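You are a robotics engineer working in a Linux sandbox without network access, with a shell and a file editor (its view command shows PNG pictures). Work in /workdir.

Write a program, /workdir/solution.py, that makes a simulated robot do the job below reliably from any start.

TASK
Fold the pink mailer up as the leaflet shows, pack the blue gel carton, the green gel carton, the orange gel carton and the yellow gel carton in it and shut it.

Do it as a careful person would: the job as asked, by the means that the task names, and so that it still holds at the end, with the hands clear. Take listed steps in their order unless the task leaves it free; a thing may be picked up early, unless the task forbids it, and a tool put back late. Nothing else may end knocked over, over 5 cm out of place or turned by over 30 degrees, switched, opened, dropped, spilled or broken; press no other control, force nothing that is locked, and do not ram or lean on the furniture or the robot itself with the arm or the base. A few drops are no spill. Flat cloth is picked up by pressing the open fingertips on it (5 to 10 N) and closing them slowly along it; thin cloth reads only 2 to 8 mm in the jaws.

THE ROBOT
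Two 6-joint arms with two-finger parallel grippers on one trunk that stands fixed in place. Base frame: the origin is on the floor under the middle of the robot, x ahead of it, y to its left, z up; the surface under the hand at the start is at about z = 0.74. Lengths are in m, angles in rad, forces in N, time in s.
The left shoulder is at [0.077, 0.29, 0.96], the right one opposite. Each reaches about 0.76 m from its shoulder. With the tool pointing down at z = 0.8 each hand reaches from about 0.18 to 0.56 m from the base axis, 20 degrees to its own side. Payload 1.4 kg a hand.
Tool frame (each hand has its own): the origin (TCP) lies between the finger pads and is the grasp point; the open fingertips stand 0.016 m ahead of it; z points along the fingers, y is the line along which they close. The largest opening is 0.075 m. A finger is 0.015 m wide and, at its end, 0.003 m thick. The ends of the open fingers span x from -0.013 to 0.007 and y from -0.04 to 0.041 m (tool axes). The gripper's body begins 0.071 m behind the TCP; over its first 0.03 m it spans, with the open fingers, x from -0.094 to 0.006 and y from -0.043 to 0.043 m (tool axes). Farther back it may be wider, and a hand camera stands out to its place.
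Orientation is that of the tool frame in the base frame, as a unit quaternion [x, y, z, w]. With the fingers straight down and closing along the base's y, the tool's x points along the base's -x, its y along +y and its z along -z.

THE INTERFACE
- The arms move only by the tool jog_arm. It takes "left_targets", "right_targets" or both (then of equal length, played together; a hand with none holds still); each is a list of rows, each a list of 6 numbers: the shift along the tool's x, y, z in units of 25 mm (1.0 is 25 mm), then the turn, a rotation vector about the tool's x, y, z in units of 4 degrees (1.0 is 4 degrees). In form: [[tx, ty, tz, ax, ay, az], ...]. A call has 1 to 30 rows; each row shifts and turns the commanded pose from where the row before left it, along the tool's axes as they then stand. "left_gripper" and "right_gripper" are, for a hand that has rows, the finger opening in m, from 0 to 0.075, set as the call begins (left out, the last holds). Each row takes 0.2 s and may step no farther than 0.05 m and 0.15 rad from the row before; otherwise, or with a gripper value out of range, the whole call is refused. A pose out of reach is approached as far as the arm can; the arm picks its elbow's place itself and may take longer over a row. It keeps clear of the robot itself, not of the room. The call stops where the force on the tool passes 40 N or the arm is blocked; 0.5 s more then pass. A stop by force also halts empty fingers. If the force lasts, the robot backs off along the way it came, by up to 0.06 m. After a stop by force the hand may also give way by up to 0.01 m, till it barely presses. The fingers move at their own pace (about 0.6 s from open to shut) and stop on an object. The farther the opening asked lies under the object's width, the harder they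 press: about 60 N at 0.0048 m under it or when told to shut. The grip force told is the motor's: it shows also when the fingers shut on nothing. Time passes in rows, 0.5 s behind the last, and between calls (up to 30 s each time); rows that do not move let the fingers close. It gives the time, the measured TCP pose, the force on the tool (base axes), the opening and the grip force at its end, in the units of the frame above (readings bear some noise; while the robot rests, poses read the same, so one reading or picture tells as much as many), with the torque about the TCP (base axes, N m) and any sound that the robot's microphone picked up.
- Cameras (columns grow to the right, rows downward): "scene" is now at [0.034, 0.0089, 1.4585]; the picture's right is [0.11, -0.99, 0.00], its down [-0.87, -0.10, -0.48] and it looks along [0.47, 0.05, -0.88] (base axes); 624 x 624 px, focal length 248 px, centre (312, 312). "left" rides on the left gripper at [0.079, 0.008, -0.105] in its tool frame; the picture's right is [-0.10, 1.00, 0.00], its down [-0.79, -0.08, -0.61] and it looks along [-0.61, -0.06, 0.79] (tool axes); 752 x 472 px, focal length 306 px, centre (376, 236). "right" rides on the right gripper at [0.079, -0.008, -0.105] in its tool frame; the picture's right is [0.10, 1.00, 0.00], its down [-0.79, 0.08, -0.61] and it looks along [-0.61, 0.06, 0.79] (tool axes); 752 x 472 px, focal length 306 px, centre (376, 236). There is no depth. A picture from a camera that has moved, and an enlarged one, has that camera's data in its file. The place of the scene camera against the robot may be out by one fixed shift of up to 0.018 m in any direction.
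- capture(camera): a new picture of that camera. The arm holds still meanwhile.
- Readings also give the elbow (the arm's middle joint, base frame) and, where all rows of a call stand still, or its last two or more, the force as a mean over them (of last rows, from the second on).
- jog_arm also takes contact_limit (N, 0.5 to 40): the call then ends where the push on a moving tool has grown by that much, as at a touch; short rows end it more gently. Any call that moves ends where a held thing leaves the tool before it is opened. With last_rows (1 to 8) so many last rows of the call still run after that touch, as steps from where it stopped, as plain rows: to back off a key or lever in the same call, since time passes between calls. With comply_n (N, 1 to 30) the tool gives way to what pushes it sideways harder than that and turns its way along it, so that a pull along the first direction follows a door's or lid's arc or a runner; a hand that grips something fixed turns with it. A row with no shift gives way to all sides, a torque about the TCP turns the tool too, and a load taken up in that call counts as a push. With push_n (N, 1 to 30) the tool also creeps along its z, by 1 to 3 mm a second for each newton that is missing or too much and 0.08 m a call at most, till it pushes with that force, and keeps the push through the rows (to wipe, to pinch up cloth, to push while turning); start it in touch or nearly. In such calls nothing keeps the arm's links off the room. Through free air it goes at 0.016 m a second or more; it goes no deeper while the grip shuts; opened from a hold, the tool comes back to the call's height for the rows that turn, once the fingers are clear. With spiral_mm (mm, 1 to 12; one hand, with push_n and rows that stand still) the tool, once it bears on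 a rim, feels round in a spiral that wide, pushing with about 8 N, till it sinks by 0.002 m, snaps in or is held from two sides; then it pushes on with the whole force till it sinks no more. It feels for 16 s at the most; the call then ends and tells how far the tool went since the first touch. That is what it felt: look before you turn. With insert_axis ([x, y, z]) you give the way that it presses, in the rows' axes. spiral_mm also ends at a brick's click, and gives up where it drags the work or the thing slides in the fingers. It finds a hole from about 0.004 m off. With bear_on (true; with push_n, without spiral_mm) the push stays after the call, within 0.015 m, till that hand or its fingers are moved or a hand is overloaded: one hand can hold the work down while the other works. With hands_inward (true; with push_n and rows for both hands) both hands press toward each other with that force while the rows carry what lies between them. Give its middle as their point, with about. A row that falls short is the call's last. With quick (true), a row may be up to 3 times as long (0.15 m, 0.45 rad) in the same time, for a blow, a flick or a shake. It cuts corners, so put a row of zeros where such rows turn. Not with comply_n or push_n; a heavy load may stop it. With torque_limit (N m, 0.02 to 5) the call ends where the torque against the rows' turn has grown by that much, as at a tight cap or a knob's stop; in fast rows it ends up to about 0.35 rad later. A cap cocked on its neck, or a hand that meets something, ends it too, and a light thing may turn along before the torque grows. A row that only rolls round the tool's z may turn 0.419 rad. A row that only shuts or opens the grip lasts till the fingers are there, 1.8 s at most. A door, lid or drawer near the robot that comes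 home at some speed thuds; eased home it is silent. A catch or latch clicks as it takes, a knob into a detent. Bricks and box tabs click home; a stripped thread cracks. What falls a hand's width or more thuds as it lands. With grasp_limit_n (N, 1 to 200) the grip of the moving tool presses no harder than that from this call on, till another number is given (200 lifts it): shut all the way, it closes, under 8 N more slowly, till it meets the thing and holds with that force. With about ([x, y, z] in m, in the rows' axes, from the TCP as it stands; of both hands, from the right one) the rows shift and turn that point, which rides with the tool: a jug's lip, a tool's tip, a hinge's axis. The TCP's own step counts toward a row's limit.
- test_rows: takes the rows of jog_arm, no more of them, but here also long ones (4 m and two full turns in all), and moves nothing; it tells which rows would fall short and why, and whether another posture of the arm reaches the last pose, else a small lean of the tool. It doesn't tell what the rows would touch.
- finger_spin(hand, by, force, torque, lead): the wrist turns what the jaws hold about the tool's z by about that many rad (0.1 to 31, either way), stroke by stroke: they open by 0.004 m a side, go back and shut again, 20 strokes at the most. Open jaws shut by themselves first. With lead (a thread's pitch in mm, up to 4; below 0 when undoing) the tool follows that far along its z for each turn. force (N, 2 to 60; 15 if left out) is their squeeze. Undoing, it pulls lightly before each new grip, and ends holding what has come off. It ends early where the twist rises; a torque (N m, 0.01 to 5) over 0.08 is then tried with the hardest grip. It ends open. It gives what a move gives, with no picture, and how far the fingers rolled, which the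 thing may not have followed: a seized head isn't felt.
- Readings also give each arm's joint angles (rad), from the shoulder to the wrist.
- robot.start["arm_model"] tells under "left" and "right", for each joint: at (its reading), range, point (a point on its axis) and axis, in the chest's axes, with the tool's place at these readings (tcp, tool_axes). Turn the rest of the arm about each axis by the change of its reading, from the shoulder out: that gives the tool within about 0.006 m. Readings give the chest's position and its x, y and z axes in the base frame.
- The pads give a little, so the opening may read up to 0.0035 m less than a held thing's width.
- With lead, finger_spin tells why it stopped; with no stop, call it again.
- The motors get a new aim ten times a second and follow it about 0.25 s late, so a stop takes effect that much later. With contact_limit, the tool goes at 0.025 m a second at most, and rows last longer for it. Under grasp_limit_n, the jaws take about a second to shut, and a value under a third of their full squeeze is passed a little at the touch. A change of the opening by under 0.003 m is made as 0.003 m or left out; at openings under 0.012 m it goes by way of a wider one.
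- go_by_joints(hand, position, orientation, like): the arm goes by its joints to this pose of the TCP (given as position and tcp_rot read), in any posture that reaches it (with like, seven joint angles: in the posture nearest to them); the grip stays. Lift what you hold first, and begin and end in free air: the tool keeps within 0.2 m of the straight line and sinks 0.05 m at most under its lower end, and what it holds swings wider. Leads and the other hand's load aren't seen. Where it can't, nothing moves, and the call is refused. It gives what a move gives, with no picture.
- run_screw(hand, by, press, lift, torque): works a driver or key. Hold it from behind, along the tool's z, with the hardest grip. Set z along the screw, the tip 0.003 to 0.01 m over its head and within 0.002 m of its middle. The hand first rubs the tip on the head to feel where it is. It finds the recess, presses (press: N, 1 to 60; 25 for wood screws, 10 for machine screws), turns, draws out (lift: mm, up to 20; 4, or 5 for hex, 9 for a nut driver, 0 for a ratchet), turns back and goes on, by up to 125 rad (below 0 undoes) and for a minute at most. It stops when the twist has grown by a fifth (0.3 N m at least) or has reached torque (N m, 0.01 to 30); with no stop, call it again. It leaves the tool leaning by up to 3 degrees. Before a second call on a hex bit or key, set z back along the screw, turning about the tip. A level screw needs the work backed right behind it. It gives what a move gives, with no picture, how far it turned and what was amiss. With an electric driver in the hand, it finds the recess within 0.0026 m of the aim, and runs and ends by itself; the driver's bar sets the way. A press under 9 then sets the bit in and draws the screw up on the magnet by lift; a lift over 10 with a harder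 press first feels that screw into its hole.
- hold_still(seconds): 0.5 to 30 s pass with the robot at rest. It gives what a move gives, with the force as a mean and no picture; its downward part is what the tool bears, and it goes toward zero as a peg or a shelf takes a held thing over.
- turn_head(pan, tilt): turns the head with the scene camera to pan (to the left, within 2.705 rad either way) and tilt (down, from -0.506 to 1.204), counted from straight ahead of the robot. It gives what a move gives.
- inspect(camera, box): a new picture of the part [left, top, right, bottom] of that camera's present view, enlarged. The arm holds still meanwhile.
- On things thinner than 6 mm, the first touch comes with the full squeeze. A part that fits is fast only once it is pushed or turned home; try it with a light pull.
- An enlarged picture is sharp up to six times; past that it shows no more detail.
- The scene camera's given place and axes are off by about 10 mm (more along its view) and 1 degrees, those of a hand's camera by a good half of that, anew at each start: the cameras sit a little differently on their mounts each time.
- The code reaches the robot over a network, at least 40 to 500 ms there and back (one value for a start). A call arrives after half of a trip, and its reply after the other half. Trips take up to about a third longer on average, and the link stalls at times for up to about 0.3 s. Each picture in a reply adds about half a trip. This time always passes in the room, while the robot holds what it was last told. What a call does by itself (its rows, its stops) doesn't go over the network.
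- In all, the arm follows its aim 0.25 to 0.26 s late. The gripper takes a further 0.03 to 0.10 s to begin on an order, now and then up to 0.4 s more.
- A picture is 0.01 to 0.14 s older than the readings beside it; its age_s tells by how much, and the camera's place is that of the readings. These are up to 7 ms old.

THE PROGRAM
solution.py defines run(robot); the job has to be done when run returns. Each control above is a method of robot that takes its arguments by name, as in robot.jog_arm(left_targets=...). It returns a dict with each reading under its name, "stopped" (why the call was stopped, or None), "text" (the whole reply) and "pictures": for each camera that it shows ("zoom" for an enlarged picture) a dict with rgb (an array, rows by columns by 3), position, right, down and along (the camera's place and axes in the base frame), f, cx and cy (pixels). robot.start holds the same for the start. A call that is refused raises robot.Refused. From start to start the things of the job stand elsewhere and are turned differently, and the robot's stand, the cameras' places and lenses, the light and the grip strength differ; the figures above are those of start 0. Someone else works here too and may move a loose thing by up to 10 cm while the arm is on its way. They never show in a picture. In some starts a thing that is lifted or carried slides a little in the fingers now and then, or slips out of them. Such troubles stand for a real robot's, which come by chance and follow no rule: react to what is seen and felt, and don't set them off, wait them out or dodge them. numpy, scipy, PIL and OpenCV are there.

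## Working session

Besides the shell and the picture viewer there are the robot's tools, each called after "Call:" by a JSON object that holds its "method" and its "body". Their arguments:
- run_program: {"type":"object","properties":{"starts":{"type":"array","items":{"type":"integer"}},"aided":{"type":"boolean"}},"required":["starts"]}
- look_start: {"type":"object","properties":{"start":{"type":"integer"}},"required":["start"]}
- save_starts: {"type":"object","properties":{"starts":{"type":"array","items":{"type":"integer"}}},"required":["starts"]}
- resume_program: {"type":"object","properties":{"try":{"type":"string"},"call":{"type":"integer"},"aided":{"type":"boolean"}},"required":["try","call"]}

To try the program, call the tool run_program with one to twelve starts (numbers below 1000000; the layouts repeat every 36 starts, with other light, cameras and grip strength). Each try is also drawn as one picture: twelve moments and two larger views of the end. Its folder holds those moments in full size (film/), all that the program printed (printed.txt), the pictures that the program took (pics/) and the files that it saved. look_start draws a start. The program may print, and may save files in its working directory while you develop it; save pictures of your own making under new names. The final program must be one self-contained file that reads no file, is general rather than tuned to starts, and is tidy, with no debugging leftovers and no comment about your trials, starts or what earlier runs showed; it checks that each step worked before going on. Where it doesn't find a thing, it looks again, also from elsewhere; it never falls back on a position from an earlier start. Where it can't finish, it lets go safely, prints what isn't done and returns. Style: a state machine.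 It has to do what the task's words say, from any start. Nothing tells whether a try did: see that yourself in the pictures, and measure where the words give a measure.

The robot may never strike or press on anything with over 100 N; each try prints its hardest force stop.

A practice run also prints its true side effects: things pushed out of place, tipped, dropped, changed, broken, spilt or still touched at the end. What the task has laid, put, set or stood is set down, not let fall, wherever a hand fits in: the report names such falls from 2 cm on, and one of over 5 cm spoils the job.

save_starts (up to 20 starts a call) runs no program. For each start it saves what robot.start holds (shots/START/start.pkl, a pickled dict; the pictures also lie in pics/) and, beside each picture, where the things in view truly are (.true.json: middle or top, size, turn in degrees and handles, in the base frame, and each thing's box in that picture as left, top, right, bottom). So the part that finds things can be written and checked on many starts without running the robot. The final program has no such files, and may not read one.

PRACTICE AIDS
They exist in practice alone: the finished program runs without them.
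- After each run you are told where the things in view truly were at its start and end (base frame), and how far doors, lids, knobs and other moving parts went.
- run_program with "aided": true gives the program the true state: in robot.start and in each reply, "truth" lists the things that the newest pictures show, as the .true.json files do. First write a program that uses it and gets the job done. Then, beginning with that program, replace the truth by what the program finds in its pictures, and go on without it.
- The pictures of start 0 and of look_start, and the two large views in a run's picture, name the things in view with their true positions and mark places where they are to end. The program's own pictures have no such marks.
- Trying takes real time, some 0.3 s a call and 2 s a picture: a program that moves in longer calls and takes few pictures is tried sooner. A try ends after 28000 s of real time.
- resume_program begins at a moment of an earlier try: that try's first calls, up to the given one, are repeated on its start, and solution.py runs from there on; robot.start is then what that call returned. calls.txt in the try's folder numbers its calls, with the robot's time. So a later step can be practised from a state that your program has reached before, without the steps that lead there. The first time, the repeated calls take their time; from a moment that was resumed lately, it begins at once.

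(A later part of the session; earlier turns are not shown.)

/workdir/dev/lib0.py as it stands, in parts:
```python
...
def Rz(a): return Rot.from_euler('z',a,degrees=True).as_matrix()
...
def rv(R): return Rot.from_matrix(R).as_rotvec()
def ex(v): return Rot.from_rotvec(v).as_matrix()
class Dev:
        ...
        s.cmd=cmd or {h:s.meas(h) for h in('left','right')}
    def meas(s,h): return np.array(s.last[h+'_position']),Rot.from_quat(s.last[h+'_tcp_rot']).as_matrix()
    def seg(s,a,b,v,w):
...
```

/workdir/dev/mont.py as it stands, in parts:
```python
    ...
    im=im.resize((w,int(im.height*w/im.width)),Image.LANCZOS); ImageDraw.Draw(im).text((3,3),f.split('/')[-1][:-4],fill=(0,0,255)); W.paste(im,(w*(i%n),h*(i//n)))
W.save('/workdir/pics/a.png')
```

```bash
cd /workdir && for r in 012_start3; do echo == $r; cat runs/$r/solution.py | head -50; cut -c1-160 runs/$r/printed.txt | head -34; done; cut -c1-170 runs/013_start3/printed.txt | head -30
```

```text
== 012_start3
import sys,os,pickle; sys.path.insert(0,'/workdir/dev')
from lib0 import *
def run(robot):
    d=Dev(robot); b=Box(robot.start['truth'])
    RH=lean(15,-20,-110); RP=lean(45,135,45)
    def rep(tag):
        print(tag,b.tip(d.meas('right')),'off',np.round(b.tip(d.cmd['right'])-b.tip(d.meas('right'))),[ang(d.last,k) for k in('row','rwt','riw')],angles(d.last).split('M')[-1][:14],*notes(d.last))
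    d.go(left=b.pose([-20,0,100],RH),grip={'left':0})
    d.go(left=b.pose([-20,0,-5],RH),v=0.01)
    d.go(left=b.pose([-30,0,-25],RH),v=0.01)
    d.go(left=b.pose([20,-50,-25],RH),v=0.005)
    b=Box(d.last['truth']); print(b.o)
    print(ik('right',*b.pose([265,-85,-25],RP)),ik('right',*b.pose([100,0,60],RP)))
    d.go(right=[b.pose([265,-85,100],RP),b.pose([265,-85,-30],RP)],grip={'right':0})
    d.go(right=b.pose([222,-42,-30],RP),v=0.01); rep('under')
    robot.capture(camera='right')
    d.go(right=b.pose([222,-42,10],RP),v=0.01); rep('up')
    RP=lean(45,160,70)
    d.go(right=b.pose([205,-20,10],RP),v=0.01); rep('in')
    robot.capture(camera='right')
    def out():
        d.go(right=b.pose([200,-20,10],RP),v=0.01); rep('   back')
    for u,z in ((190,30),(170,40),(150,45),(130,50),(110,50)):
        servo(d,'right',b.pose([u,-20,z],RP)); rep(f' {u} z{z}')
        out()
    robot.capture(camera='right')
    d.last=robot.hold_still(seconds=10); rep('later')
[0.383 0.082 0.74 ]
[ 0.0811  0.7219  2.7811 -0.8891  0.6121 -2.3491] [ 0.6812  0.4393  2.4008 -0.453   0.2439 -1.8223]
under [231.8 -43.  106.6] off [ -10.    1. -137.] [0.0, 0.0, 0.0] [0.383, 0.081,
up [233.8 -38.2 143. ] off [ -12.   -4. -133.] [0.0, 0.0, 0.0] [0.382, 0.081,
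in [229.3 -30.6 149. ] off [ -24.   11. -139.] [0.0, 0.0, 0.0] [0.382, 0.081, right hand out of reach, approached as far as the arm can: row 2 (row 2: joint 6 a
 190 z30 [225.7 -29.6 142.9] off [-122.   40. -488.] [0.0, 0.0, -0.0] [0.382, 0.081, right hand out of reach, approached as far as the arm can: row 1 (row 1: jo
   back [242.4 -67.2 423.1] off [ -42.   47. -413.] [0.0, None, None] [0.382, 0.081, right hand out of reach, approached as far as the arm can: row 1 (row 1: jo
 170 z40 [209.5 -49.6 137.8] off [-128.  140. -714.] [0.0, 0.0, -0.0] [0.382, 0.08,  right hand out of reach, approached as far as the arm can: row 1 (row 1: jo
   back [241.2 -26.1 422.2] off [ -41.    6. -412.] [0.0, None, None] [0.382, 0.08,  right hand out of reach, approached as far as the arm can: row 1 (row 1: jo
 150 z45 [178.3  13.9 129. ] off [ -98.  -93. -677.] [0.0, -0.0, -0.0] [0.382, 0.079, right hand out of reach, approached as far as the arm can: row 1 (row 1: j
   back [210.5 -47.7 413.2] off [ -10.   28. -403.] [0.0, None, None] [0.382, 0.079, right hand out of reach, approached as far as the arm can: row 1 (row 1: jo
 130 z50 [167.  -20.6 123.3] off [ -93.   32. -630.] [0.0, -0.0, -0.0] [0.382, 0.079, right hand out of reach, approached as far as the arm can: row 1 (row 1: j
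   back [184.9 -38.  406.4] off [  15.   18. -396.] [0.0, None, None] [0.382, 0.079, right hand out of reach, approached as far as the arm can: row 1 (row 1: jo
 110 z50 [129.6 -12.5 107.2] off [ -19.   -3. -578.] [0.0, -0.0, -0.0] [0.382, 0.078, right hand out of reach, approached as far as the arm can: row 1 (row 1: j
   back [172.5 -42.3 400.4] off [  28.   22. -390.] [0.0, None, None] [0.381, 0.078, right hand out of reach, approached as far as the arm can: row 1 (row 1: jo
later [172.  -42.3 400.8] off [  28.   22. -391.] [0.0, None, None] [0.381, 0.078,
[0.383 0.083 0.74 ]
[-0.1013  0.7212  2.4445 -0.4266  0.6943  0.5871] [ 0.447   0.5338  2.2034 -0.2913  0.3997  1.1347]
under [224.9 -48.6 -30.6] off [-3.  7.  1.] [0.0, -0.0, -0.0] [0.383, 0.082,
up [223.8 -50.1   1.6] off [-2.  8.  8.] [8.3, 3.9, 3.4] [0.383, 0.082,
in [221.4 -35.1   1.8] off [-16.  15.   8.] [7.4, 6.9, 6.5] [0.387, 0.083,
 190 z30 [190.7 -16.4  31.5] off [ 0. -3.  6.] [29.9, 8.0, 7.3] [0.387, 0.083,
   back [200.5 -21.5  11.3] off [-0.  2. -1.] [23.0, 5.7, 5.3] [0.387, 0.083,
 170 z40 [168.4 -19.8  39.5] off [-1.  1.  7.] [39.3, 8.6, 7.8] [0.387, 0.083,
   back [198.5 -20.8   9.3] off [2. 1. 1.] [26.2, 3.9, 3.7] [0.387, 0.083,
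 150 z45 [149.2 -20.1  45.1] off [-2.  1.  4.] [49.0, 7.4, 6.9] [0.387, 0.083,
   back [200.2 -20.9  11.1] off [-0.  1. -1.] [27.0, 2.6, 2.5] [0.387, 0.083,
 130 z50 [130.8 -19.7  49. ] off [-9.  2. 15.] [64.6, 1.3, 1.4] [0.387, 0.083,
   back [200.4 -22.3  10.8] off [-0.  2. -1.] [29.9, 1.3, 1.4] [0.387, 0.083,
 110 z50 [109.9 -18.2  49.6] off [-8.  0. 11.] [86.5, -0.7, -0.8] [0.387, 0.083,
   back [199.4 -20.3  13.7] off [ 1.  0. -4.] [41.8, 0.6, 0.3] [0.387, 0.083,
later [199.9 -19.8  13.8] off [ 0. -0. -4.] [41.8, 0.6, 0.3] [0.387, 0.082,
```

```bash
cd /workdir && for r in 009_start7 014_start3 015_start3; do echo == $r; grep -c "'fw'" runs/$r/solution.py; done; sed -n 3,30p runs/009_start7/solution.py; cut -c1-150 runs/009_start7/printed.txt | head -14; sed -n 3,40p runs/015_start3/solution.py;  cut -c1-150 runs/015_start3/printed.txt | head -14
```

```text
== 009_start7
2
== 014_start3
0
== 015_start3
0
def run(robot):
    d=Dev(robot); b=Box(robot.start['truth'])
    RH=lean(30,-20,-110); RP=lean(6,90,0)
    T=(0,37.5,16)
    def rep(tag):
        print(tag,b.tip(d.meas('right'),T),'F',np.round(b.R.T@d.last['right_wrist_force'],1),ang(d.last,'fw'),angles(d.last).split('M')[-1][:14],*notes(d.last))
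    d.go(left=b.pose([-20,35,100],RH),right=b.pose([30,-140,120],RP,T),grip={'left':0,'right':0.075})
    d.go(left=b.pose([-20,35,-20],RH),v=0.01)
    d.go(left=b.pose([-20,25,-45],RH),v=0.01); print(b.tip(d.meas('left')),d.last['left_wrist_force'])
    for tilt,push in ((6,-100),(18,-100),(18,-100),(30,-100)):
        RP=lean(tilt,90,0)
        d.go(right=[b.pose([30,-142,20],RP,T),b.pose([30,-142,-2],RP,T)],v=0.01)
        d.go(right=b.pose([30,push,-2],RP,T),v=0.005); rep(f'in {tilt}')
        for z in (4,8,12,20):
            d.go(right=b.pose([30,push,z],RP,T),v=0.005); rep(f' z{z}')
        robot.capture(camera='right')
        if ang(d.last,'fw')>8: break
    for a in (30,45,60):
        r=45;a_=np.radians(a)
        d.go(right=b.pose([30,-66.5-r*np.cos(a_),r*np.sin(a_)+1],RP,T),v=0.005); rep(f'arc{a}')
    d.go(right=b.pose([30,-140,45],RP,T),v=0.005); rep('away')
    robot.capture(camera='right')
[-3.5 36.2 -0.8] [-0.1, 5.3, 13.4]
in 6 [  34.3 -127.6   -0.8] F [ 0.4 -8.   4.3] 0.8 [0.409, -0.083
 z4 [  34.4 -127.1    0.2] F [ 0.2 -6.1  0. ] 1.1 [0.409, -0.083
 z8 [  35.2 -126.5    0.9] F [-0.4 -3.3 -3.2] 1.2 [0.41, -0.084,
 z12 [  35.4 -126.5    2.5] F [-0.1 -1.6 -4.4] 2.4 [0.41, -0.084,
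 z20 [  29.2 -110.3   15.3] F [-0.1 -0.2 -0.5] 1.2 [0.41, -0.084,
in 18 [  31.7 -138.4   -0.9] F [ -1.1 -10.5   9.2] 1.2 [0.41, -0.084,
 z4 [  31.3 -125.6    0.6] F [ 0.6 -6.6  3.2] 1.0 [0.411, -0.084
 z8 [  31.5 -125.3    1.1] F [-0.1 -4.8 -1.8] 0.9 [0.411, -0.084
 z12 [  31.7 -125.2    1.6] F [-0.4 -2.3 -4.3] 1.0 [0.411, -0.084
 z20 [  29.9 -113.1   14.1] F [-0.9 -0.3 -1.8] 1.3 [0.412, -0.084
in 18 [  32.2 -136.9   -0.7] F [-0.8 -8.9  8.5] 1.3 [0.412, -0.084
 z4 [  31.1 -124.4    1.1] F [-1.5 -4.9  2.1] 1.2 [0.413, -0.085
 z8 [  31.1 -124.2    1.4] F [ 0.3 -4.2 -0.7] 1.2 [0.413, -0.085
def run(robot):
    d=Dev(robot); b=Box(robot.start['truth'])
    RP=lean(45,160,250)
    def rep(tag):
        print(tag,b.tip(d.meas('right')),'off',np.round(b.tip(d.cmd['right'])-b.tip(d.meas('right'))),[ang(d.last,k) for k in('row','rwt','riw')],angles(d.last).split('M')[-1][:14],*notes(d.last))
    RH=lean(30,0,-90)
    m=b.tip(d.meas('left'))
    d.go(left=[b.pose([m[0],m[1],50],b.R.T@d.meas('left')[1]),b.pose([-85,0,40],RH),b.pose([-85,0,0],RH)]);robot.capture(camera='right')
    d.cmd['left']=d.cmd['left']
    print(b.tip(d.meas('left')),d.last['left_wrist_force'])
    RP=lean(30,170,260)
    d.go(right=b.pose([170,0,30],RP))
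    for a,T in ((100,0),(100,0),(100,10),(100,30),(100,90),(150,0),(150,10),(150,30),(150,90),(175,0),(175,30)):
        path=[b.pose([108+48*np.cos(x)+4*np.sin(x),0,48*np.sin(x)-4*np.cos(x)],RP) for x in np.radians(np.arange(50,a+1,25))]
        d.go(right=path,v=0.015); a0=ang(d.last,'row')
        for i in range(0,T,30): d.last=robot.hold_still(seconds=min(30,T))
        a1=ang(d.last,'row')
        d.go(right=path[::-1]+[b.pose([175,0,20],RP)],v=0.02); a2=ang(d.last,'row')
        d.last=robot.hold_still(seconds=5); print(a,T,a0,a1,'rest',a2,ang(d.last,'row'))
[-74.3 -31.9   5.2] [-3.1, 8.9, 24.4]
100 0 81.5 81.5 rest 48.2 48.1
100 0 82.0 82.0 rest 47.2 47.1
100 10 83.3 83.6 rest 48.8 48.8
100 30 82.3 83.0 rest 49.2 49.1
100 90 81.7 84.7 rest 48.2 48.1
150 0 135.1 135.1 rest 68.3 68.3
150 10 137.6 138.2 rest 81.3 81.3
150 30 137.4 138.6 rest 81.9 81.9
150 90 138.4 139.1 rest 82.3 82.3
175 0 140.9 140.9 rest 82.8 82.8
175 30 140.9 140.9 rest 83.5 83.5
```

```bash
cd /workdir && cat > dev/io0.py <<'E'
import json,glob,numpy as np,cv2
def load(f):
    p=json.load(open(f.replace('.png','.json')))
    for k in('position','right','down','along'): p[k]=np.array(p[k],float)
    p['rgb']=cv2.imread(f)[:,:,::-1].copy(); return p
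def run(n): return sorted(glob.glob(f'/workdir/runs/{n}*'))[-1]
E
python3 - <<'E'
import sys; sys.path.insert(0,'dev')
from io0 import *; from lib0 import *
from scipy.optimize import least_squares
o=np.array([0.402,-0.069,0.7428]); R=Rz(-71.4)
def rect(p,u0,u1,v0,v1,s):
    U,V=np.meshgrid(u0+np.arange(int((u1-u0)*s))/s,v1-np.arange(int((v1-v0)*s))/s)
    P=o+np.stack([U,V,0*U],-1)@R.T/1000-p['position']; d=P@p['along']
    im=cv2.remap(p['rgb'],(p['cx']+p['f']*(P@p['right'])/d-.5).astype('f4'),(p['cy']+p['f']*(P@p['down'])/d-.5).astype('f4'),cv2.INTER_CUBIC)
    for u in range(-300,300,20):
        if u0<u<u1: x=int((u-u0)*s); cv2.line(im,(x,0),(x,8),(0,0,255)); cv2.putText(im,str(u),(x-10,20),0,0.35,(0,0,255))
    for v in range(-200,400,20):
        if v0<v<v1: y=int((v1-v)*s); cv2.line(im,(0,y),(8,y),(0,0,255)); cv2.putText(im,str(v),(10,y+4),0,0.35,(0,0,255))
    for u in range(-300,300,20):
        for v in range(-200,400,20):
            if u0<u<u1 and v0<v<v1: cv2.circle(im,(int((u-u0)*s),int((v1-v)*s)),1,(0,0,255),-1)
    return im
a=rect(load('runs/016_start7/pics/006_zoom.png'),-30,270,-150,100,3)
b=rect(load('runs/016_start7/pics/007_zoom.png'),-30,210,80,330,3)
cv2.imwrite('pics/a.png',np.hstack([a,b])[:,:,::-1])
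E
```

```text
(no output)
```

View /workdir/pics/a.png

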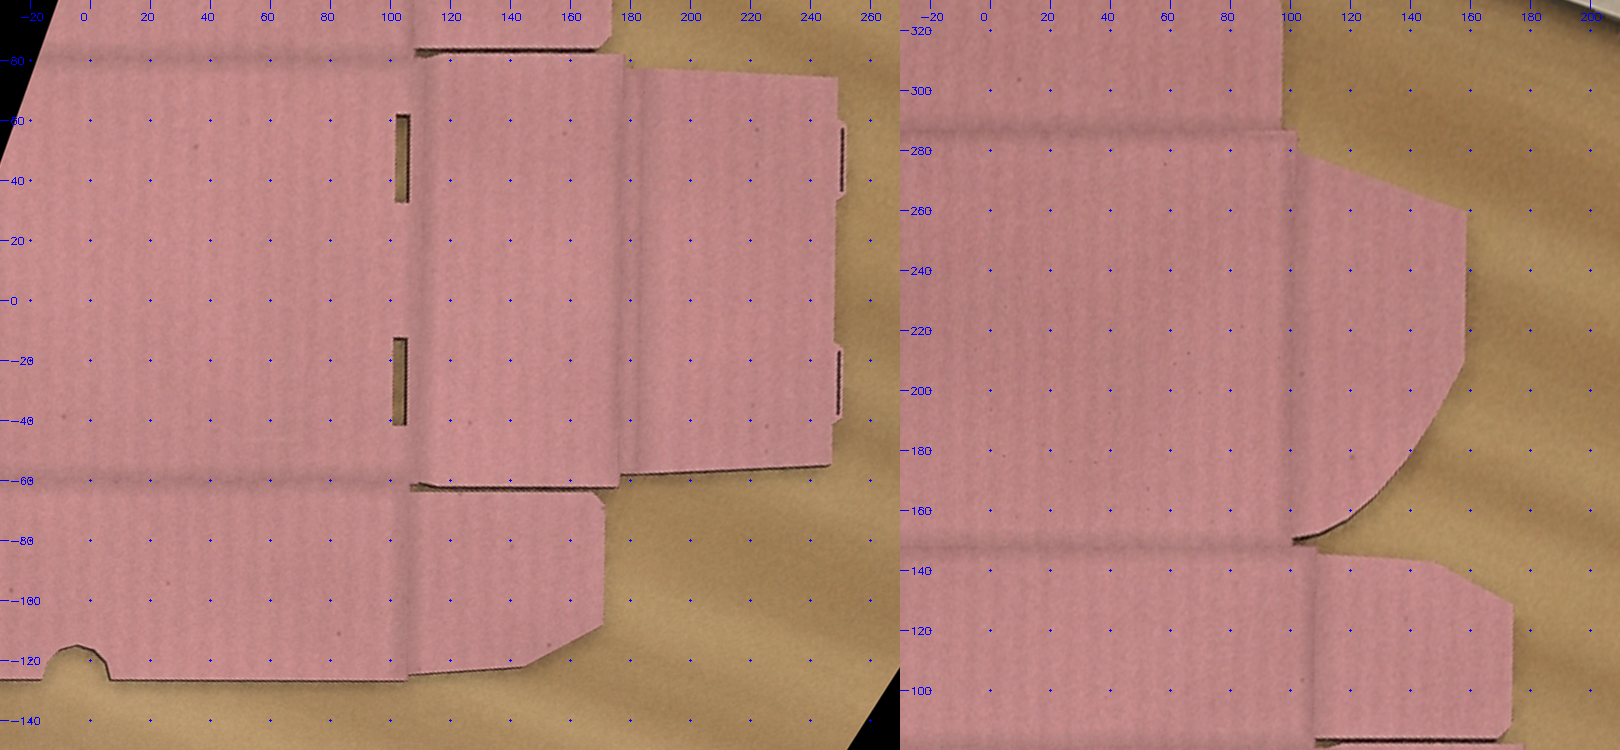

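```bash
cd /workdir && cat > dev/fit0.py <<'E'
import sys; sys.path.insert(0,'/workdir/dev')
from io0 import *; from lib0 import *
from scipy.ndimage import map_coordinates
import pickle
src=np.array([(-4.5,-126),(106.5,-60),(108.5,81),(105.5,-126.5),(176,-62),(177.5,82),(108.5,148),(101.5,287),(-2.7,80)])
dst=np.array([(0,-129.5),(105,-66.5),(105,66.5),(105,-129.5),(171.3,-68),(171.3,68),(105,129.6),(96.6,258.5),(0,66.5)])
H,_=cv2.findHomography(src,dst)
t=lambda P:cv2.perspectiveTransform(np.array(P,float)[None],H)[0].round(1)
print(t(src))
print('ear',t([(106,-125),(144.5,-122),(171,-108),(171.5,-67.5),(167.5,-63.7),(107,-63.7)]))
print('side',t([(176.5,-58),(183,-58),(247,-55),(247.3,-41),(250.5,-38.5),(250.8,-16.5),(247.7,-14),(249,74),(183,78)]))
print('slot',t([(101,-41.5),(105.7,-12.5),(102,33),(106.5,62)]))
print('wing',t([(101,150.5),(110,152.5),(120,158),(130,167),(140,179),(150,196),(158,210),(158.5,260),(102,279.5),(97,290)]))
print('bear',t([(109,145.5),(148,143),(174,129),(174,88),(170,84.5)]))
E
python3 dev/fit0.py
python3 - <<'E'
from PIL import Image
a=Image.open('/workdir/runs/016_start7/pics/007_zoom.png'); b=Image.open('/workdir/runs/016_start7/pics/061_left.png')
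W=Image.new('RGB',(624+752,624)); W.paste(a,(0,0)); W.paste(b,(624,0)); W.save('/workdir/pics/a.png')
E
```

```text
[[  -0.3 -129.3]
 [ 105.2  -66.3]
 [ 105.5   66.9]
 [ 105.  -129.6]
 [ 171.4  -68.1]
 [ 170.8   67.7]
 [ 104.8  129.6]
 [  96.7  258.6]
 [   0.    66.1]]
ear [[ 105.5 -128.2]
 [ 142.2 -125.3]
 [ 167.3 -111.9]
 [ 167.2  -73.3]
 [ 163.4  -69.7]
 [ 105.7  -69.8]]
side [[171.8 -64.3]
 [178.  -64.3]
 [238.8 -61.4]
 [238.8 -48.2]
 [241.8 -45.8]
 [241.7 -25. ]
 [238.7 -22.6]
 [238.5  60.2]
 [176.1  64. ]]
slot [[ 99.8 -48.7]
 [103.9 -21.2]
 [ 99.9  21.8]
 [103.8  49. ]]
wing [[ 97.7 132. ]
 [106.1 133.8]
 [115.5 138.9]
 [124.8 147.3]
 [134.1 158.4]
 [143.3 174.2]
 [150.7 187.2]
 [150.5 233.5]
 [ 97.2 251.7]
 [ 92.4 261.4]]
bear [[105.3 127.3]
 [142.1 124.9]
 [166.8 111.7]
 [167.4  73.4]
 [163.7  70.1]]
```

View /workdir/pics/a.png

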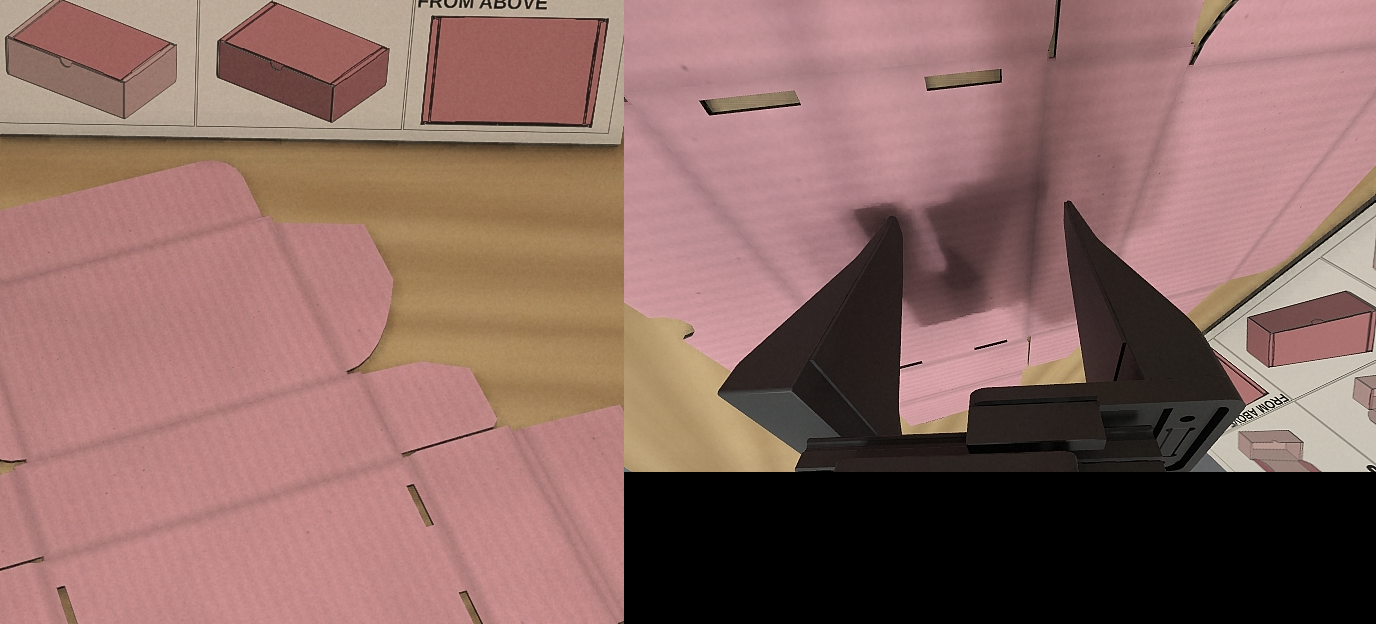

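```bash
cd /workdir && cat > dev/card0.py <<'E'
import numpy as np,cv2
from scipy.ndimage import map_coordinates
from lib0 import ex,rv,Rz
HALF=[(0,-118.5),(5.5,-120),(9.5,-124),(11,-129.5),(105,-129.5),(105.3,-127.8),(142.2,-125.1),(167.2,-111.8),(167.2,-73.3),(163.5,-69.8),None,(171.3,-68),(171.5,-64.2),(178,-64.2),(238.7,-60.8),(238.7,-48),(241.7,-45.8),(241.7,-25),(238.7,-22.6),
(238.7,22.6),(241.7,25),(241.7,45.8),(238.7,48),(238.7,60.8),(178,64.2),(171.5,64.2),(171.3,68),None,(163.5,69.8),(167.2,73.3),(167.2,111.8),(142.2,125.1),(105.3,127.8),None,(97.7,132),(106.1,133.8),(115.5,138.9),(124.8,147.3),(134.1,158.4),(143.3,174.2),(150.6,187.2),(150.6,233.5),(97.2,251.7),(96.6,258.5),(92.4,258.5),(92.4,292),None,(72,310),(0,310),None,
(99.8,21.5),(99.8,48.8),(103.9,48.8),(103.9,21.5),(99.8,21.5),None,(99.8,-48.8),(99.8,-21.5),(103.9,-21.5),(103.9,-48.8),(99.8,-48.8)]
def flat_samples(step=4):
    P=[];N=[];I=[]
    for k,(a,b) in enumerate(zip(HALF,HALF[1:])):
        if a is None or b is None: continue
        a,b=np.array(a,float),np.array(b,float); L=np.linalg.norm(b-a)
        if L<4: continue
        n=max(1,int(L/step)); t=(b-a)/L
        for s in(1,-1):
            for i in range(n):
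                p=a+(b-a)*(i+.5)/n; P.append([s*p[0],p[1],2.8]); N.append([s*t[1],-t[0],0]); I.append(k)
    return np.array(P),np.array(N),np.array(I)
def cam(p):
    R=np.array([p['right'],p['down'],p['along']]).T; u,s,v=np.linalg.svd(R)
    return np.array(p['position'])*1000,u@v
def proj(p,c,R,P):
    q=(P-c)@R; z=np.maximum(q[...,2],1)
    return np.stack([p['cx']-.5+p['f']*q[...,0]/z,p['cy']-.5+p['f']*q[...,1]/z],-1),q[...,2]
def pink(rgb,s=0.8):
    a=np.log(cv2.GaussianBlur(rgb.astype('f4'),(0,0),s)+12)
    return a[...,0]+a[...,2]-2*a[...,1],a.mean(-1)
def fit(p,c0,R0,P,N,sched=(40,30,20,12,8,5,3,3),sig=(20,0.08)):
    "camera pose (in the frame of P) from pink outline"
    K,L=pink(p['rgb']); x=np.zeros(6); H,W=K.shape
    piv=c0+R0[:,2]*130
    def pose(x): D=ex(x[3:]); return piv+x[:3]+D@(c0-piv),D@R0
    for rng in sched:
        c,R=pose(x); a,z=proj(p,c,R,P); b,_=proj(p,c,R,P+0.5*np.cross([0,0,1],N)); e,_=proj(p,c,R,P+0.5*N)
        t=b-a; t/=np.linalg.norm(t,axis=1,keepdims=True)+1e-9; n=np.c_[t[:,1],-t[:,0]]; n*=np.sign(((e-a)*n).sum(1))[:,None]
        ok=(z>20)&(a[:,0]>3)&(a[:,0]<W-4)&(a[:,1]>3)&(a[:,1]<H-4)
        s=np.arange(-rng-2,rng+2.1,0.5); Q=a[:,None]+s[None,:,None]*n[:,None]
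        k=map_coordinates(K,[Q[...,1],Q[...,0]],order=1,mode='nearest'); l=map_coordinates(L,[Q[...,1],Q[...,0]],order=1,mode='nearest')
        f=k+0.5*l; g=f[:,:-4]-f[:,4:]; sm=s[2:-2]
        j=(g*np.exp(-0.5*(sm/rng)**2)).argmax(1); i=np.arange(len(j)); jj=np.clip(j,1,len(sm)-2)
        g0,g1,g2=g[i,jj-1],g[i,jj],g[i,jj+1]; d=sm[jj]+0.25*np.clip((g2-g0)/np.maximum(2*g1-g0-g2,1e-6),-2,2)
        out=np.minimum(jj+10,len(s)-1)
        ok&=(g1>0.15)&(k[i,np.maximum(jj-2,0)]>0.15)&~((l[i,out]<4.1)&(l[i,-1]<4.1)&(rng>0))
        tgt=(a*n).sum(1)+d
        for it in range(4):
            r=(proj(p,*pose(x),P)[0]*n).sum(1)-tgt
            J=np.stack([((proj(p,*pose(x+h),P)[0]*n).sum(1)-tgt-r)/h.sum() for h in np.diag([.1]*3+[1e-3]*3)],1)
            sc=rng/4; w=ok/(1+(r/sc)**2)**2/max(sc,1)**2
            pr=np.diag(1/np.repeat(sig,3)**2)
            A=J.T@(w[:,None]*J)+pr; x=x-np.linalg.solve(A,J.T@(w*r)+pr@x)
    inl=ok&(abs(r)<1.5)
    return *pose(x),dict(r=r,ok=ok,inl=inl,a=a,cov=np.linalg.inv(A),rms=r[inl].std(),n=n,z=z)
E
cat > dev/t1.py <<'E'
import sys; sys.path.insert(0,'/workdir/dev')
from io0 import *; from lib0 import *; from card0 import *
P,N,I=flat_samples(); o=np.array([402,-69,740.]); Rb=Rz(-71.3)
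ims=[];res={}
for f in sorted(glob.glob('runs/016_start7/pics/*.png')):
    nm=f.split('/')[-1][:-4]
    if not(nm=='005_zoom' or ('left' in nm and nm!='000_left')): continue
    p=load(f); c,R=cam(p); c0=Rb.T@(c-o); R0=Rb.T@R
    c1,R1,q=fit(p,c0,R0,P,N,sig=(30,0.08))
    print(nm,'n',q['ok'].sum(),q['inl'].sum(),'rms %.2f'%q['rms'],'dc',(Rb@(c1-c0)).round(1),'drot base',np.degrees(rv(Rb@R1@R0.T@Rb.T)).round(1),'cam',np.degrees(rv(R0.T@R1)).round(1),'sd',np.sqrt(np.diag(q['cov'])[:3]).round(2))
    for k in set(I): res.setdefault(k,[]).extend((q['r']*q['z']/p['f'])[q['ok']&(I==k)&(abs(q['r'])<3)])
    im=p['rgb'].copy()
    for a,ok in zip(q['a'],q['inl']): cv2.circle(im,tuple(int(round(v)) for v in np.clip(a,-99,999)),1,(0,255,0) if ok else (0,0,255),-1)
    ims.append(cv2.resize(im,(530,333),interpolation=cv2.INTER_AREA))
print({HALF[k]:round(float(np.median(v)),1) for k,v in res.items() if v})
ims+=[ims[0]*0]*3
cv2.imwrite('pics/a.png',np.vstack([np.hstack(ims[3*r:3*r+3]) for r in range(4)])[:,:,::-1])
E
python3 dev/t1.py
```

```text
005_zoom n 470 428 rms 0.34 dc [ 22.7  -9.2 -29.1] drot base [-0.2  1.2  0.3] cam [-1.2 -0.  -0.4] sd [1.19 0.9  0.84]
015_left n 317 286 rms 0.30 dc [ 8.8  6.7 -8.2] drot base [-1.4  0.5 -0.2] cam [-0.5 -0.8 -1.1] sd [0.15 0.29 0.19]
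023_left n 169 169 rms 0.24 dc [ 9.5 -2.6 -7.6] drot base [-0.7  1.  -0.1] cam [-1.1  0.2 -0.4] sd [0.51 0.44 0.49]
030_left n 192 181 rms 0.55 dc [-0.6 12.1 -0.6] drot base [-1.9  2.   0.3] cam [ 2.7  0.3 -0.3] sd [0.43 0.37 0.52]
038_left n 220 184 rms 0.32 dc [ 6.8 12.3 -9.8] drot base [-0.8  1.1 -0. ] cam [ 0.9 -0.3 -1. ] sd [0.32 0.33 0.27]
045_left n 170 168 rms 0.43 dc [16.2  8.  -7.1] drot base [-0.8  1.7  0.4] cam [-0.2 -1.1 -1.6] sd [0.36 0.63 0.41]
053_left n 224 223 rms 0.33 dc [ 0.9  8.8 -9.9] drot base [-0.9  0.8  0.1] cam [ 0.7 -0.5 -0.9] sd [0.29 0.56 0.31]
061_left n 169 148 rms 0.53 dc [15.5  9.1 -9.1] drot base [-1.   1.8  0.1] cam [-0.4 -1.3 -1.6] sd [0.11 0.2  0.13]
069_left n 248 248 rms 0.28 dc [ 7.6 -3.  -8.3] drot base [-0.9  1.   0.1] cam [-1.3  0.1 -0.5] sd [0.18 0.24 0.16]
076_left n 170 170 rms 0.33 dc [  2.5  -4.7 -10.8] drot base [-1.   0.8  0.8] cam [-1.2  0.8 -0.1] sd [0.43 0.43 0.24]
083_left n 267 257 rms 0.34 dc [-0.1 10.5 -5.8] drot base [-1.5  0.3  1.1] cam [ 0.7 -0.9 -1.6] sd [0.28 0.28 0.29]
{(0, -118.5): 0.0, (5.5, -120): 0.0, (9.5, -124): -0.1, (11, -129.5): -0.0, (105.3, -127.8): 0.2, (142.2, -125.1): 0.0, (167.2, -111.8): -0.0, (167.2, -73.3): 0.2, (171.5, -64.2): 0.4, (178, -64.2): 0.0, (238.7, -60.8): -0.4, (241.7, -45.8): 0.5, (238.7, -22.6): -0.3, (241.7, 25): 0.7, (238.7, 48): -0.2, (238.7, 60.8): 0.1, (178, 64.2): 0.5, (163.5, 69.8): 0.2, (167.2, 73.3): -0.1, (167.2, 111.8): 0.2, (142.2, 125.1): 0.2, (97.7, 132): 0.1, (106.1, 133.8): -0.1, (115.5, 138.9): -0.2, (124.8, 147.3): -0.3, (134.1, 158.4): -0.4, (143.3, 174.2): -0.4, (150.6, 187.2): -0.0, (150.6, 233.5): 0.1, (97.2, 251.7): -0.1, (96.6, 258.5): 0.2, (92.4, 258.5): 0.2, (72, 310): -2.0, (99.8, 21.5): 0.2, (99.8, 48.8): -0.0, (103.9, 48.8): -0.2, (103.9, 21.5): 0.0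, (99.8, -48.8): 0.2, (99.8, -21.5): 0.1, (103.9, -21.5): -0.0, (103.9, -48.8): -0.1}
```

View /workdir/pics/a.png

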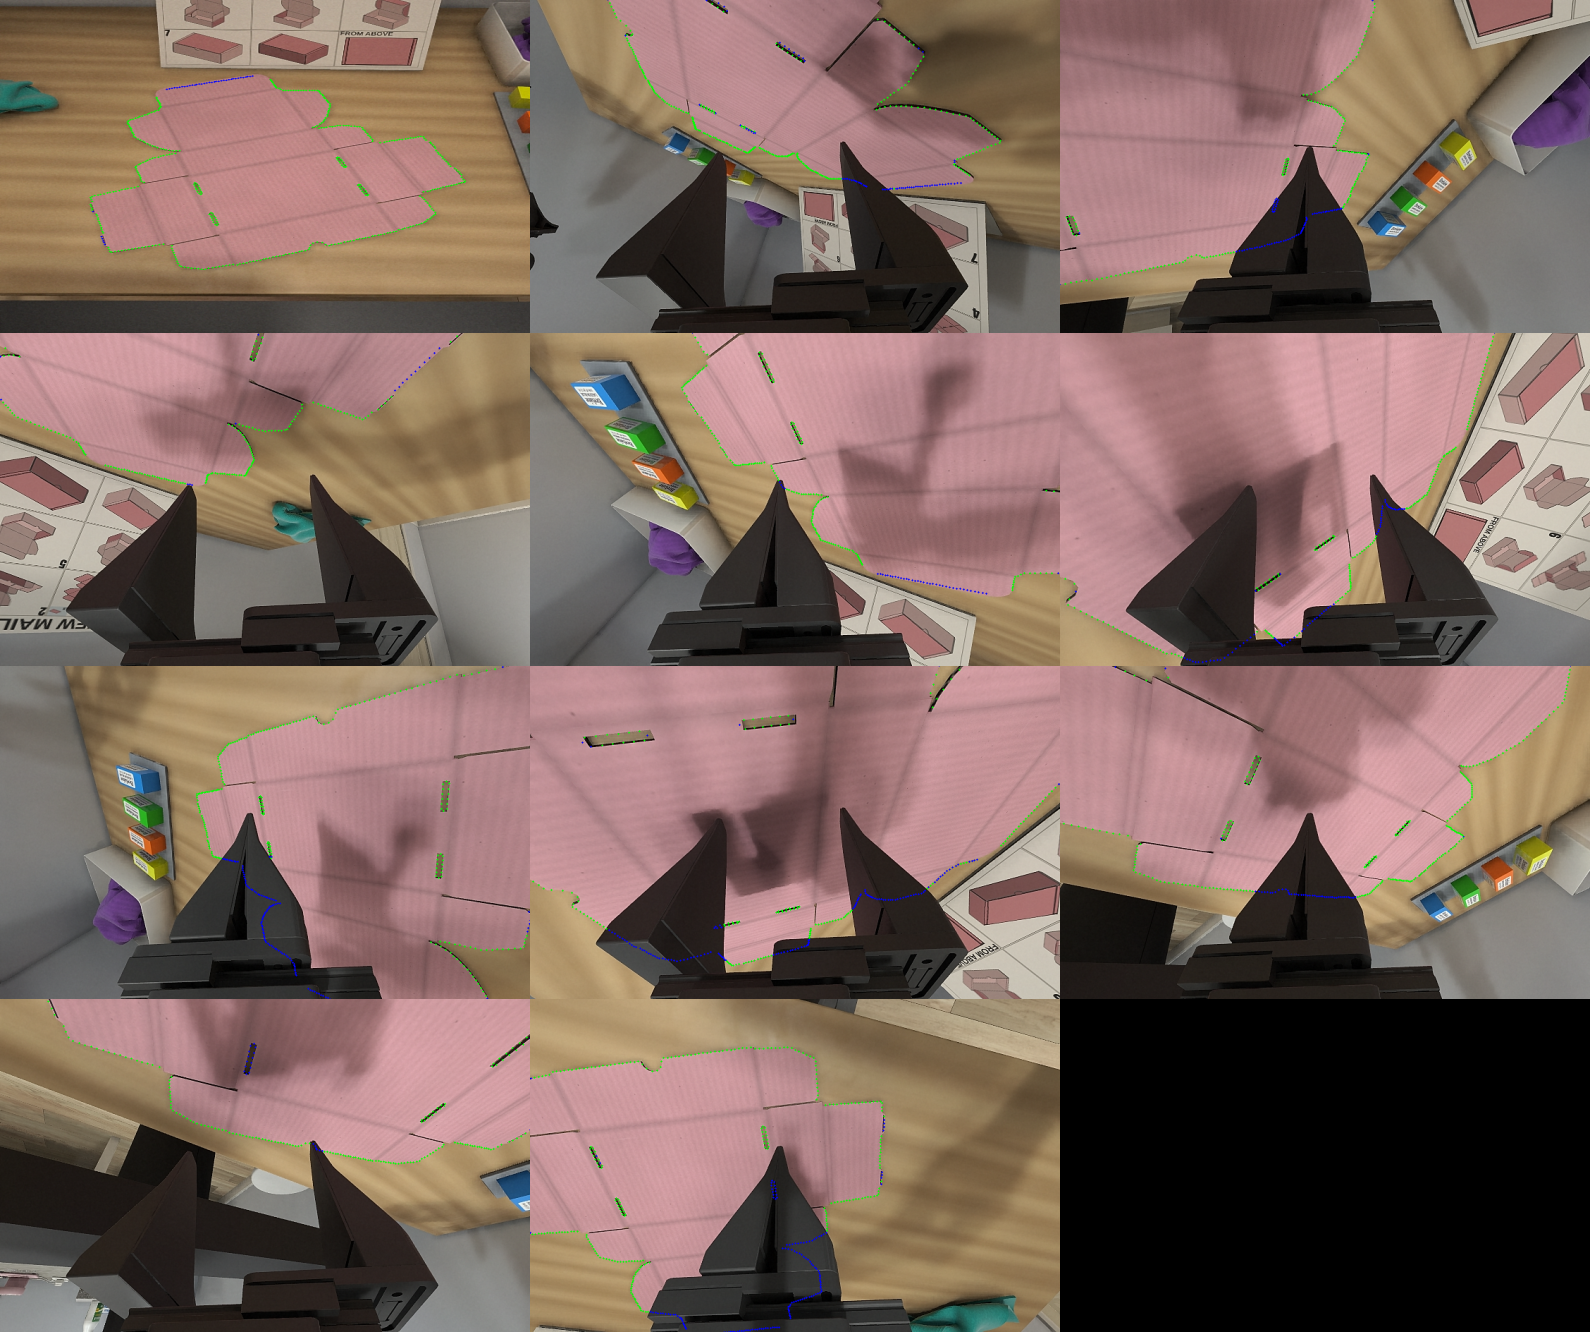

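```bash
cd /workdir && sed -i 's/(92.4,292),None,(72,310),(0,310)/(92.4,292),None,(70,315),(0,315)/' dev/card0.py && cat > dev/t2.py <<'E'
import sys,pickle; sys.path.insert(0,'/workdir/dev')
from io0 import *; from lib0 import *; from card0 import *
from scipy.optimize import least_squares
for s in(0,7,8):
  st=pickle.load(open(f'shots/{s}/start.pkl','rb'))
  for h in('left','right'):
    c,R=cam(st['pictures'][h]); Rt=Rot.from_quat(st[h+'_tcp_rot']).as_matrix(); pt=np.array(st[h+'_position'])*1000
    print(s,h,(Rt.T@(c-pt)).round(1),np.degrees(rv(Rt.T@R)).round(2),st['pictures'][h]['f'])
    if s==7 and h=='left': MC,MR=Rt.T@(c-pt),Rt.T@R
def fk(q,side=1):
    az,q2,q4,q5,y,r=q; e=q4-0.2402; p=q2+q4+q5
    A=ex([0,0,az]); R=A@ex([0,p,0])@ex([-y,0,0])@ex([0,0,r])
    W=np.array([60,300*side,960])+A@[20+264*np.sin(q2)+252.2*np.sin(q2+e)+73.7*np.sin(p),0,264*np.cos(q2)+252.2*np.cos(q2+e)+73.7*np.cos(p)]
    return W+R@[44,0,166.6],R
P,N,I=flat_samples(); o=np.array([402,-69,740.]); Rb=Rz(-71.3)
D=[];res=[]
for f in sorted(glob.glob('runs/016_start7/pics/*left.png')):
    p=load(f); c,R=cam(p); c0=Rb.T@(c-o); R0=Rb.T@R
    c1,R1,q=fit(p,c0,R0,P,N,sig=(30,0.08))
    res+=list((q['r']*q['z']/p['f'])[q['ok']&(P[:,1]>314)])
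    Rt=R@MR.T; pt=c-Rt@MC; j=ik('left',pt/1000,Rt)
    D.append((j,c1,R1)); print(np.degrees(j).round(0),q['inl'].sum(),round(q['rms'],2))
print('tuck',np.median(res))
def grav(q):
    "gravity torque per joint, numerically"
    def U(q):
        az,q2,q4,q5,y,r=q; e=q4-0.2402; p,R=fk(q); W=p-R@[44,0,166.6]
        return 9.81e-3*(1.3*132*np.cos(q2)+1.0*(264*np.cos(q2)+126*np.cos(q2+e))+0.8*(W[2]-960)+0.7*((W+R@[8,0,75])[2]-960))
    return np.array([(U(q+h)-U(q-h))/2e-4 for h in np.eye(6)*1e-4])
G=[grav(j) for j,_,_ in D]
def resid(x,mode):
    out=[]
    for (j,c1,R1),g in zip(D,G):
        dq=x[:6].copy()
        if mode>=1: dq-=g*x[[15,15,16,17,17,17]]
        if mode>=2: dq-=np.tanh(g/0.03)*x[18]
        p,R=fk(j+np.radians(dq)); c=p+R@(MC+x[6:9]); Rc=R@ex(np.radians(x[9:12]))@MR
        B=Rz(-71.3+x[14]); cc=o+[x[12],x[13],0]+B@c1; RR=B@R1
        tip=lambda c,Rc:c+Rc@MR.T@([0,0,16]-MC)
        out.append(np.r_[tip(c,Rc)-tip(cc,RR),np.degrees(rv(Rc@RR.T))*3])
    return np.r_[np.ravel(out),x/np.r_[[2]*6,[6]*3,[1]*3,.5,.5,.3,1,1,3,1]*0.5]
for mode in(0,1,2):
    s=least_squares(resid,np.zeros(19),args=(mode,)); r=s.fun[:-19].reshape(-1,6)
    print(mode,'dq',s.x[:6].round(2),'mount',s.x[6:12].round(1),'box',s.x[12:15].round(1),s.x[15:].round(2),'rms',np.sqrt((r**2).mean(0)).round(2))
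print(r.round(1))
E
python3 dev/t2.py
```

```text
0 left [  79.3    7.3 -105.2] [-28.56 -31.42  91.85] 306.0
0 right [  78.5   -8.7 -103.9] [-30.66 -27.69  81.22] 306.0
7 left [  79.8    7.3 -105.5] [-28.38 -31.29  91.76] 306.0
7 right [  80.1   -8.2 -104.1] [-30.39 -27.72  81.1 ] 306.0
8 left [  78.4    7.3 -105.4] [-28.39 -31.37  91.9 ] 306.0
8 right [  78.3   -7.7 -104. ] [-30.58 -27.73  81.19] 306.0
[-54.  37.  61.  81.  -1. -54.] 346 0.25
[-23.  26. 109.  19. -28.   7.] 314 0.28
[-42.  62.  40.  53.  -5.  93.] 169 0.24
[-41.  30.  88.  54.  27. -85.] 186 0.27
[-40.  55.  53.  48. -15. -41.] 218 0.29
[-60.  61.  62.  45.  37.  20.] 166 0.24
[-39.  43.  73.  49. -31. -52.] 223 0.33
[-48.  54.  73.  41.  12.  22.] 163 0.34
[-42.  35.  95.  33.  -4.  82.] 248 0.28
[-45.  34.  88.  60. -17.  94.] 170 0.33
[-37.  41.  78.  74.  -9. -53.] 257 0.34
tuck -0.018421516565711584
0 dq [ 0.94  0.29  0.21 -0.35 -1.62  0.76] mount [-1.3  8.1  6.2  0.1  0.  -0.3] box [ 0.9 -1.  -0.1] [0. 0. 0. 0.] rms [1.08 1.09 0.79 0.64 0.84 0.36]
1 dq [ 0.95 -0.97  1.21 -0.44 -1.65  0.72] mount [-1.3  8.1  7.9  0.   0.  -0.3] box [ 0.6 -0.6 -0.1] [ 0.08 -0.15  0.74  0.  ] rms [0.99 0.96 0.73 0.55 0.38 0.38]
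2 dq [ 0.95 -0.99  1.03 -0.41 -1.65  0.72] mount [-1.2  8.1  8.   0.1  0.1 -0.3] box [ 0.6 -0.6 -0.1] [ 0.08 -0.13  0.62  0.04] rms [0.98 0.97 0.73 0.54 0.39 0.37]
[[ 0.9  0.2  1.1 -1.   0.3 -0.4]
 [-1.4 -0.4 -1.2  0.8 -0.1  0.5]
 [ 0.6  0.  -0.9  0.1  0.5  0.2]
 [ 0.7  1.6  0.1  0.4  0.6  0.7]
 [-0.8 -1.5 -0.4 -0.  -0.3 -0.1]
 [-0.8 -1.2  0.8  0.   0.3  0.1]
 [ 0.9 -0.1  0.1 -0.7 -0.   0.4]
 [-1.  -1.2  0.2 -0.2  0.  -0. ]
 [ 1.2  0.7 -0.1 -0.3  0.2  0.3]
 [ 1.3 -0.1  1.  -0.9  0.2 -0.3]
 [-0.9  1.4 -0.7 -0.2  0.9 -0.5]]
```

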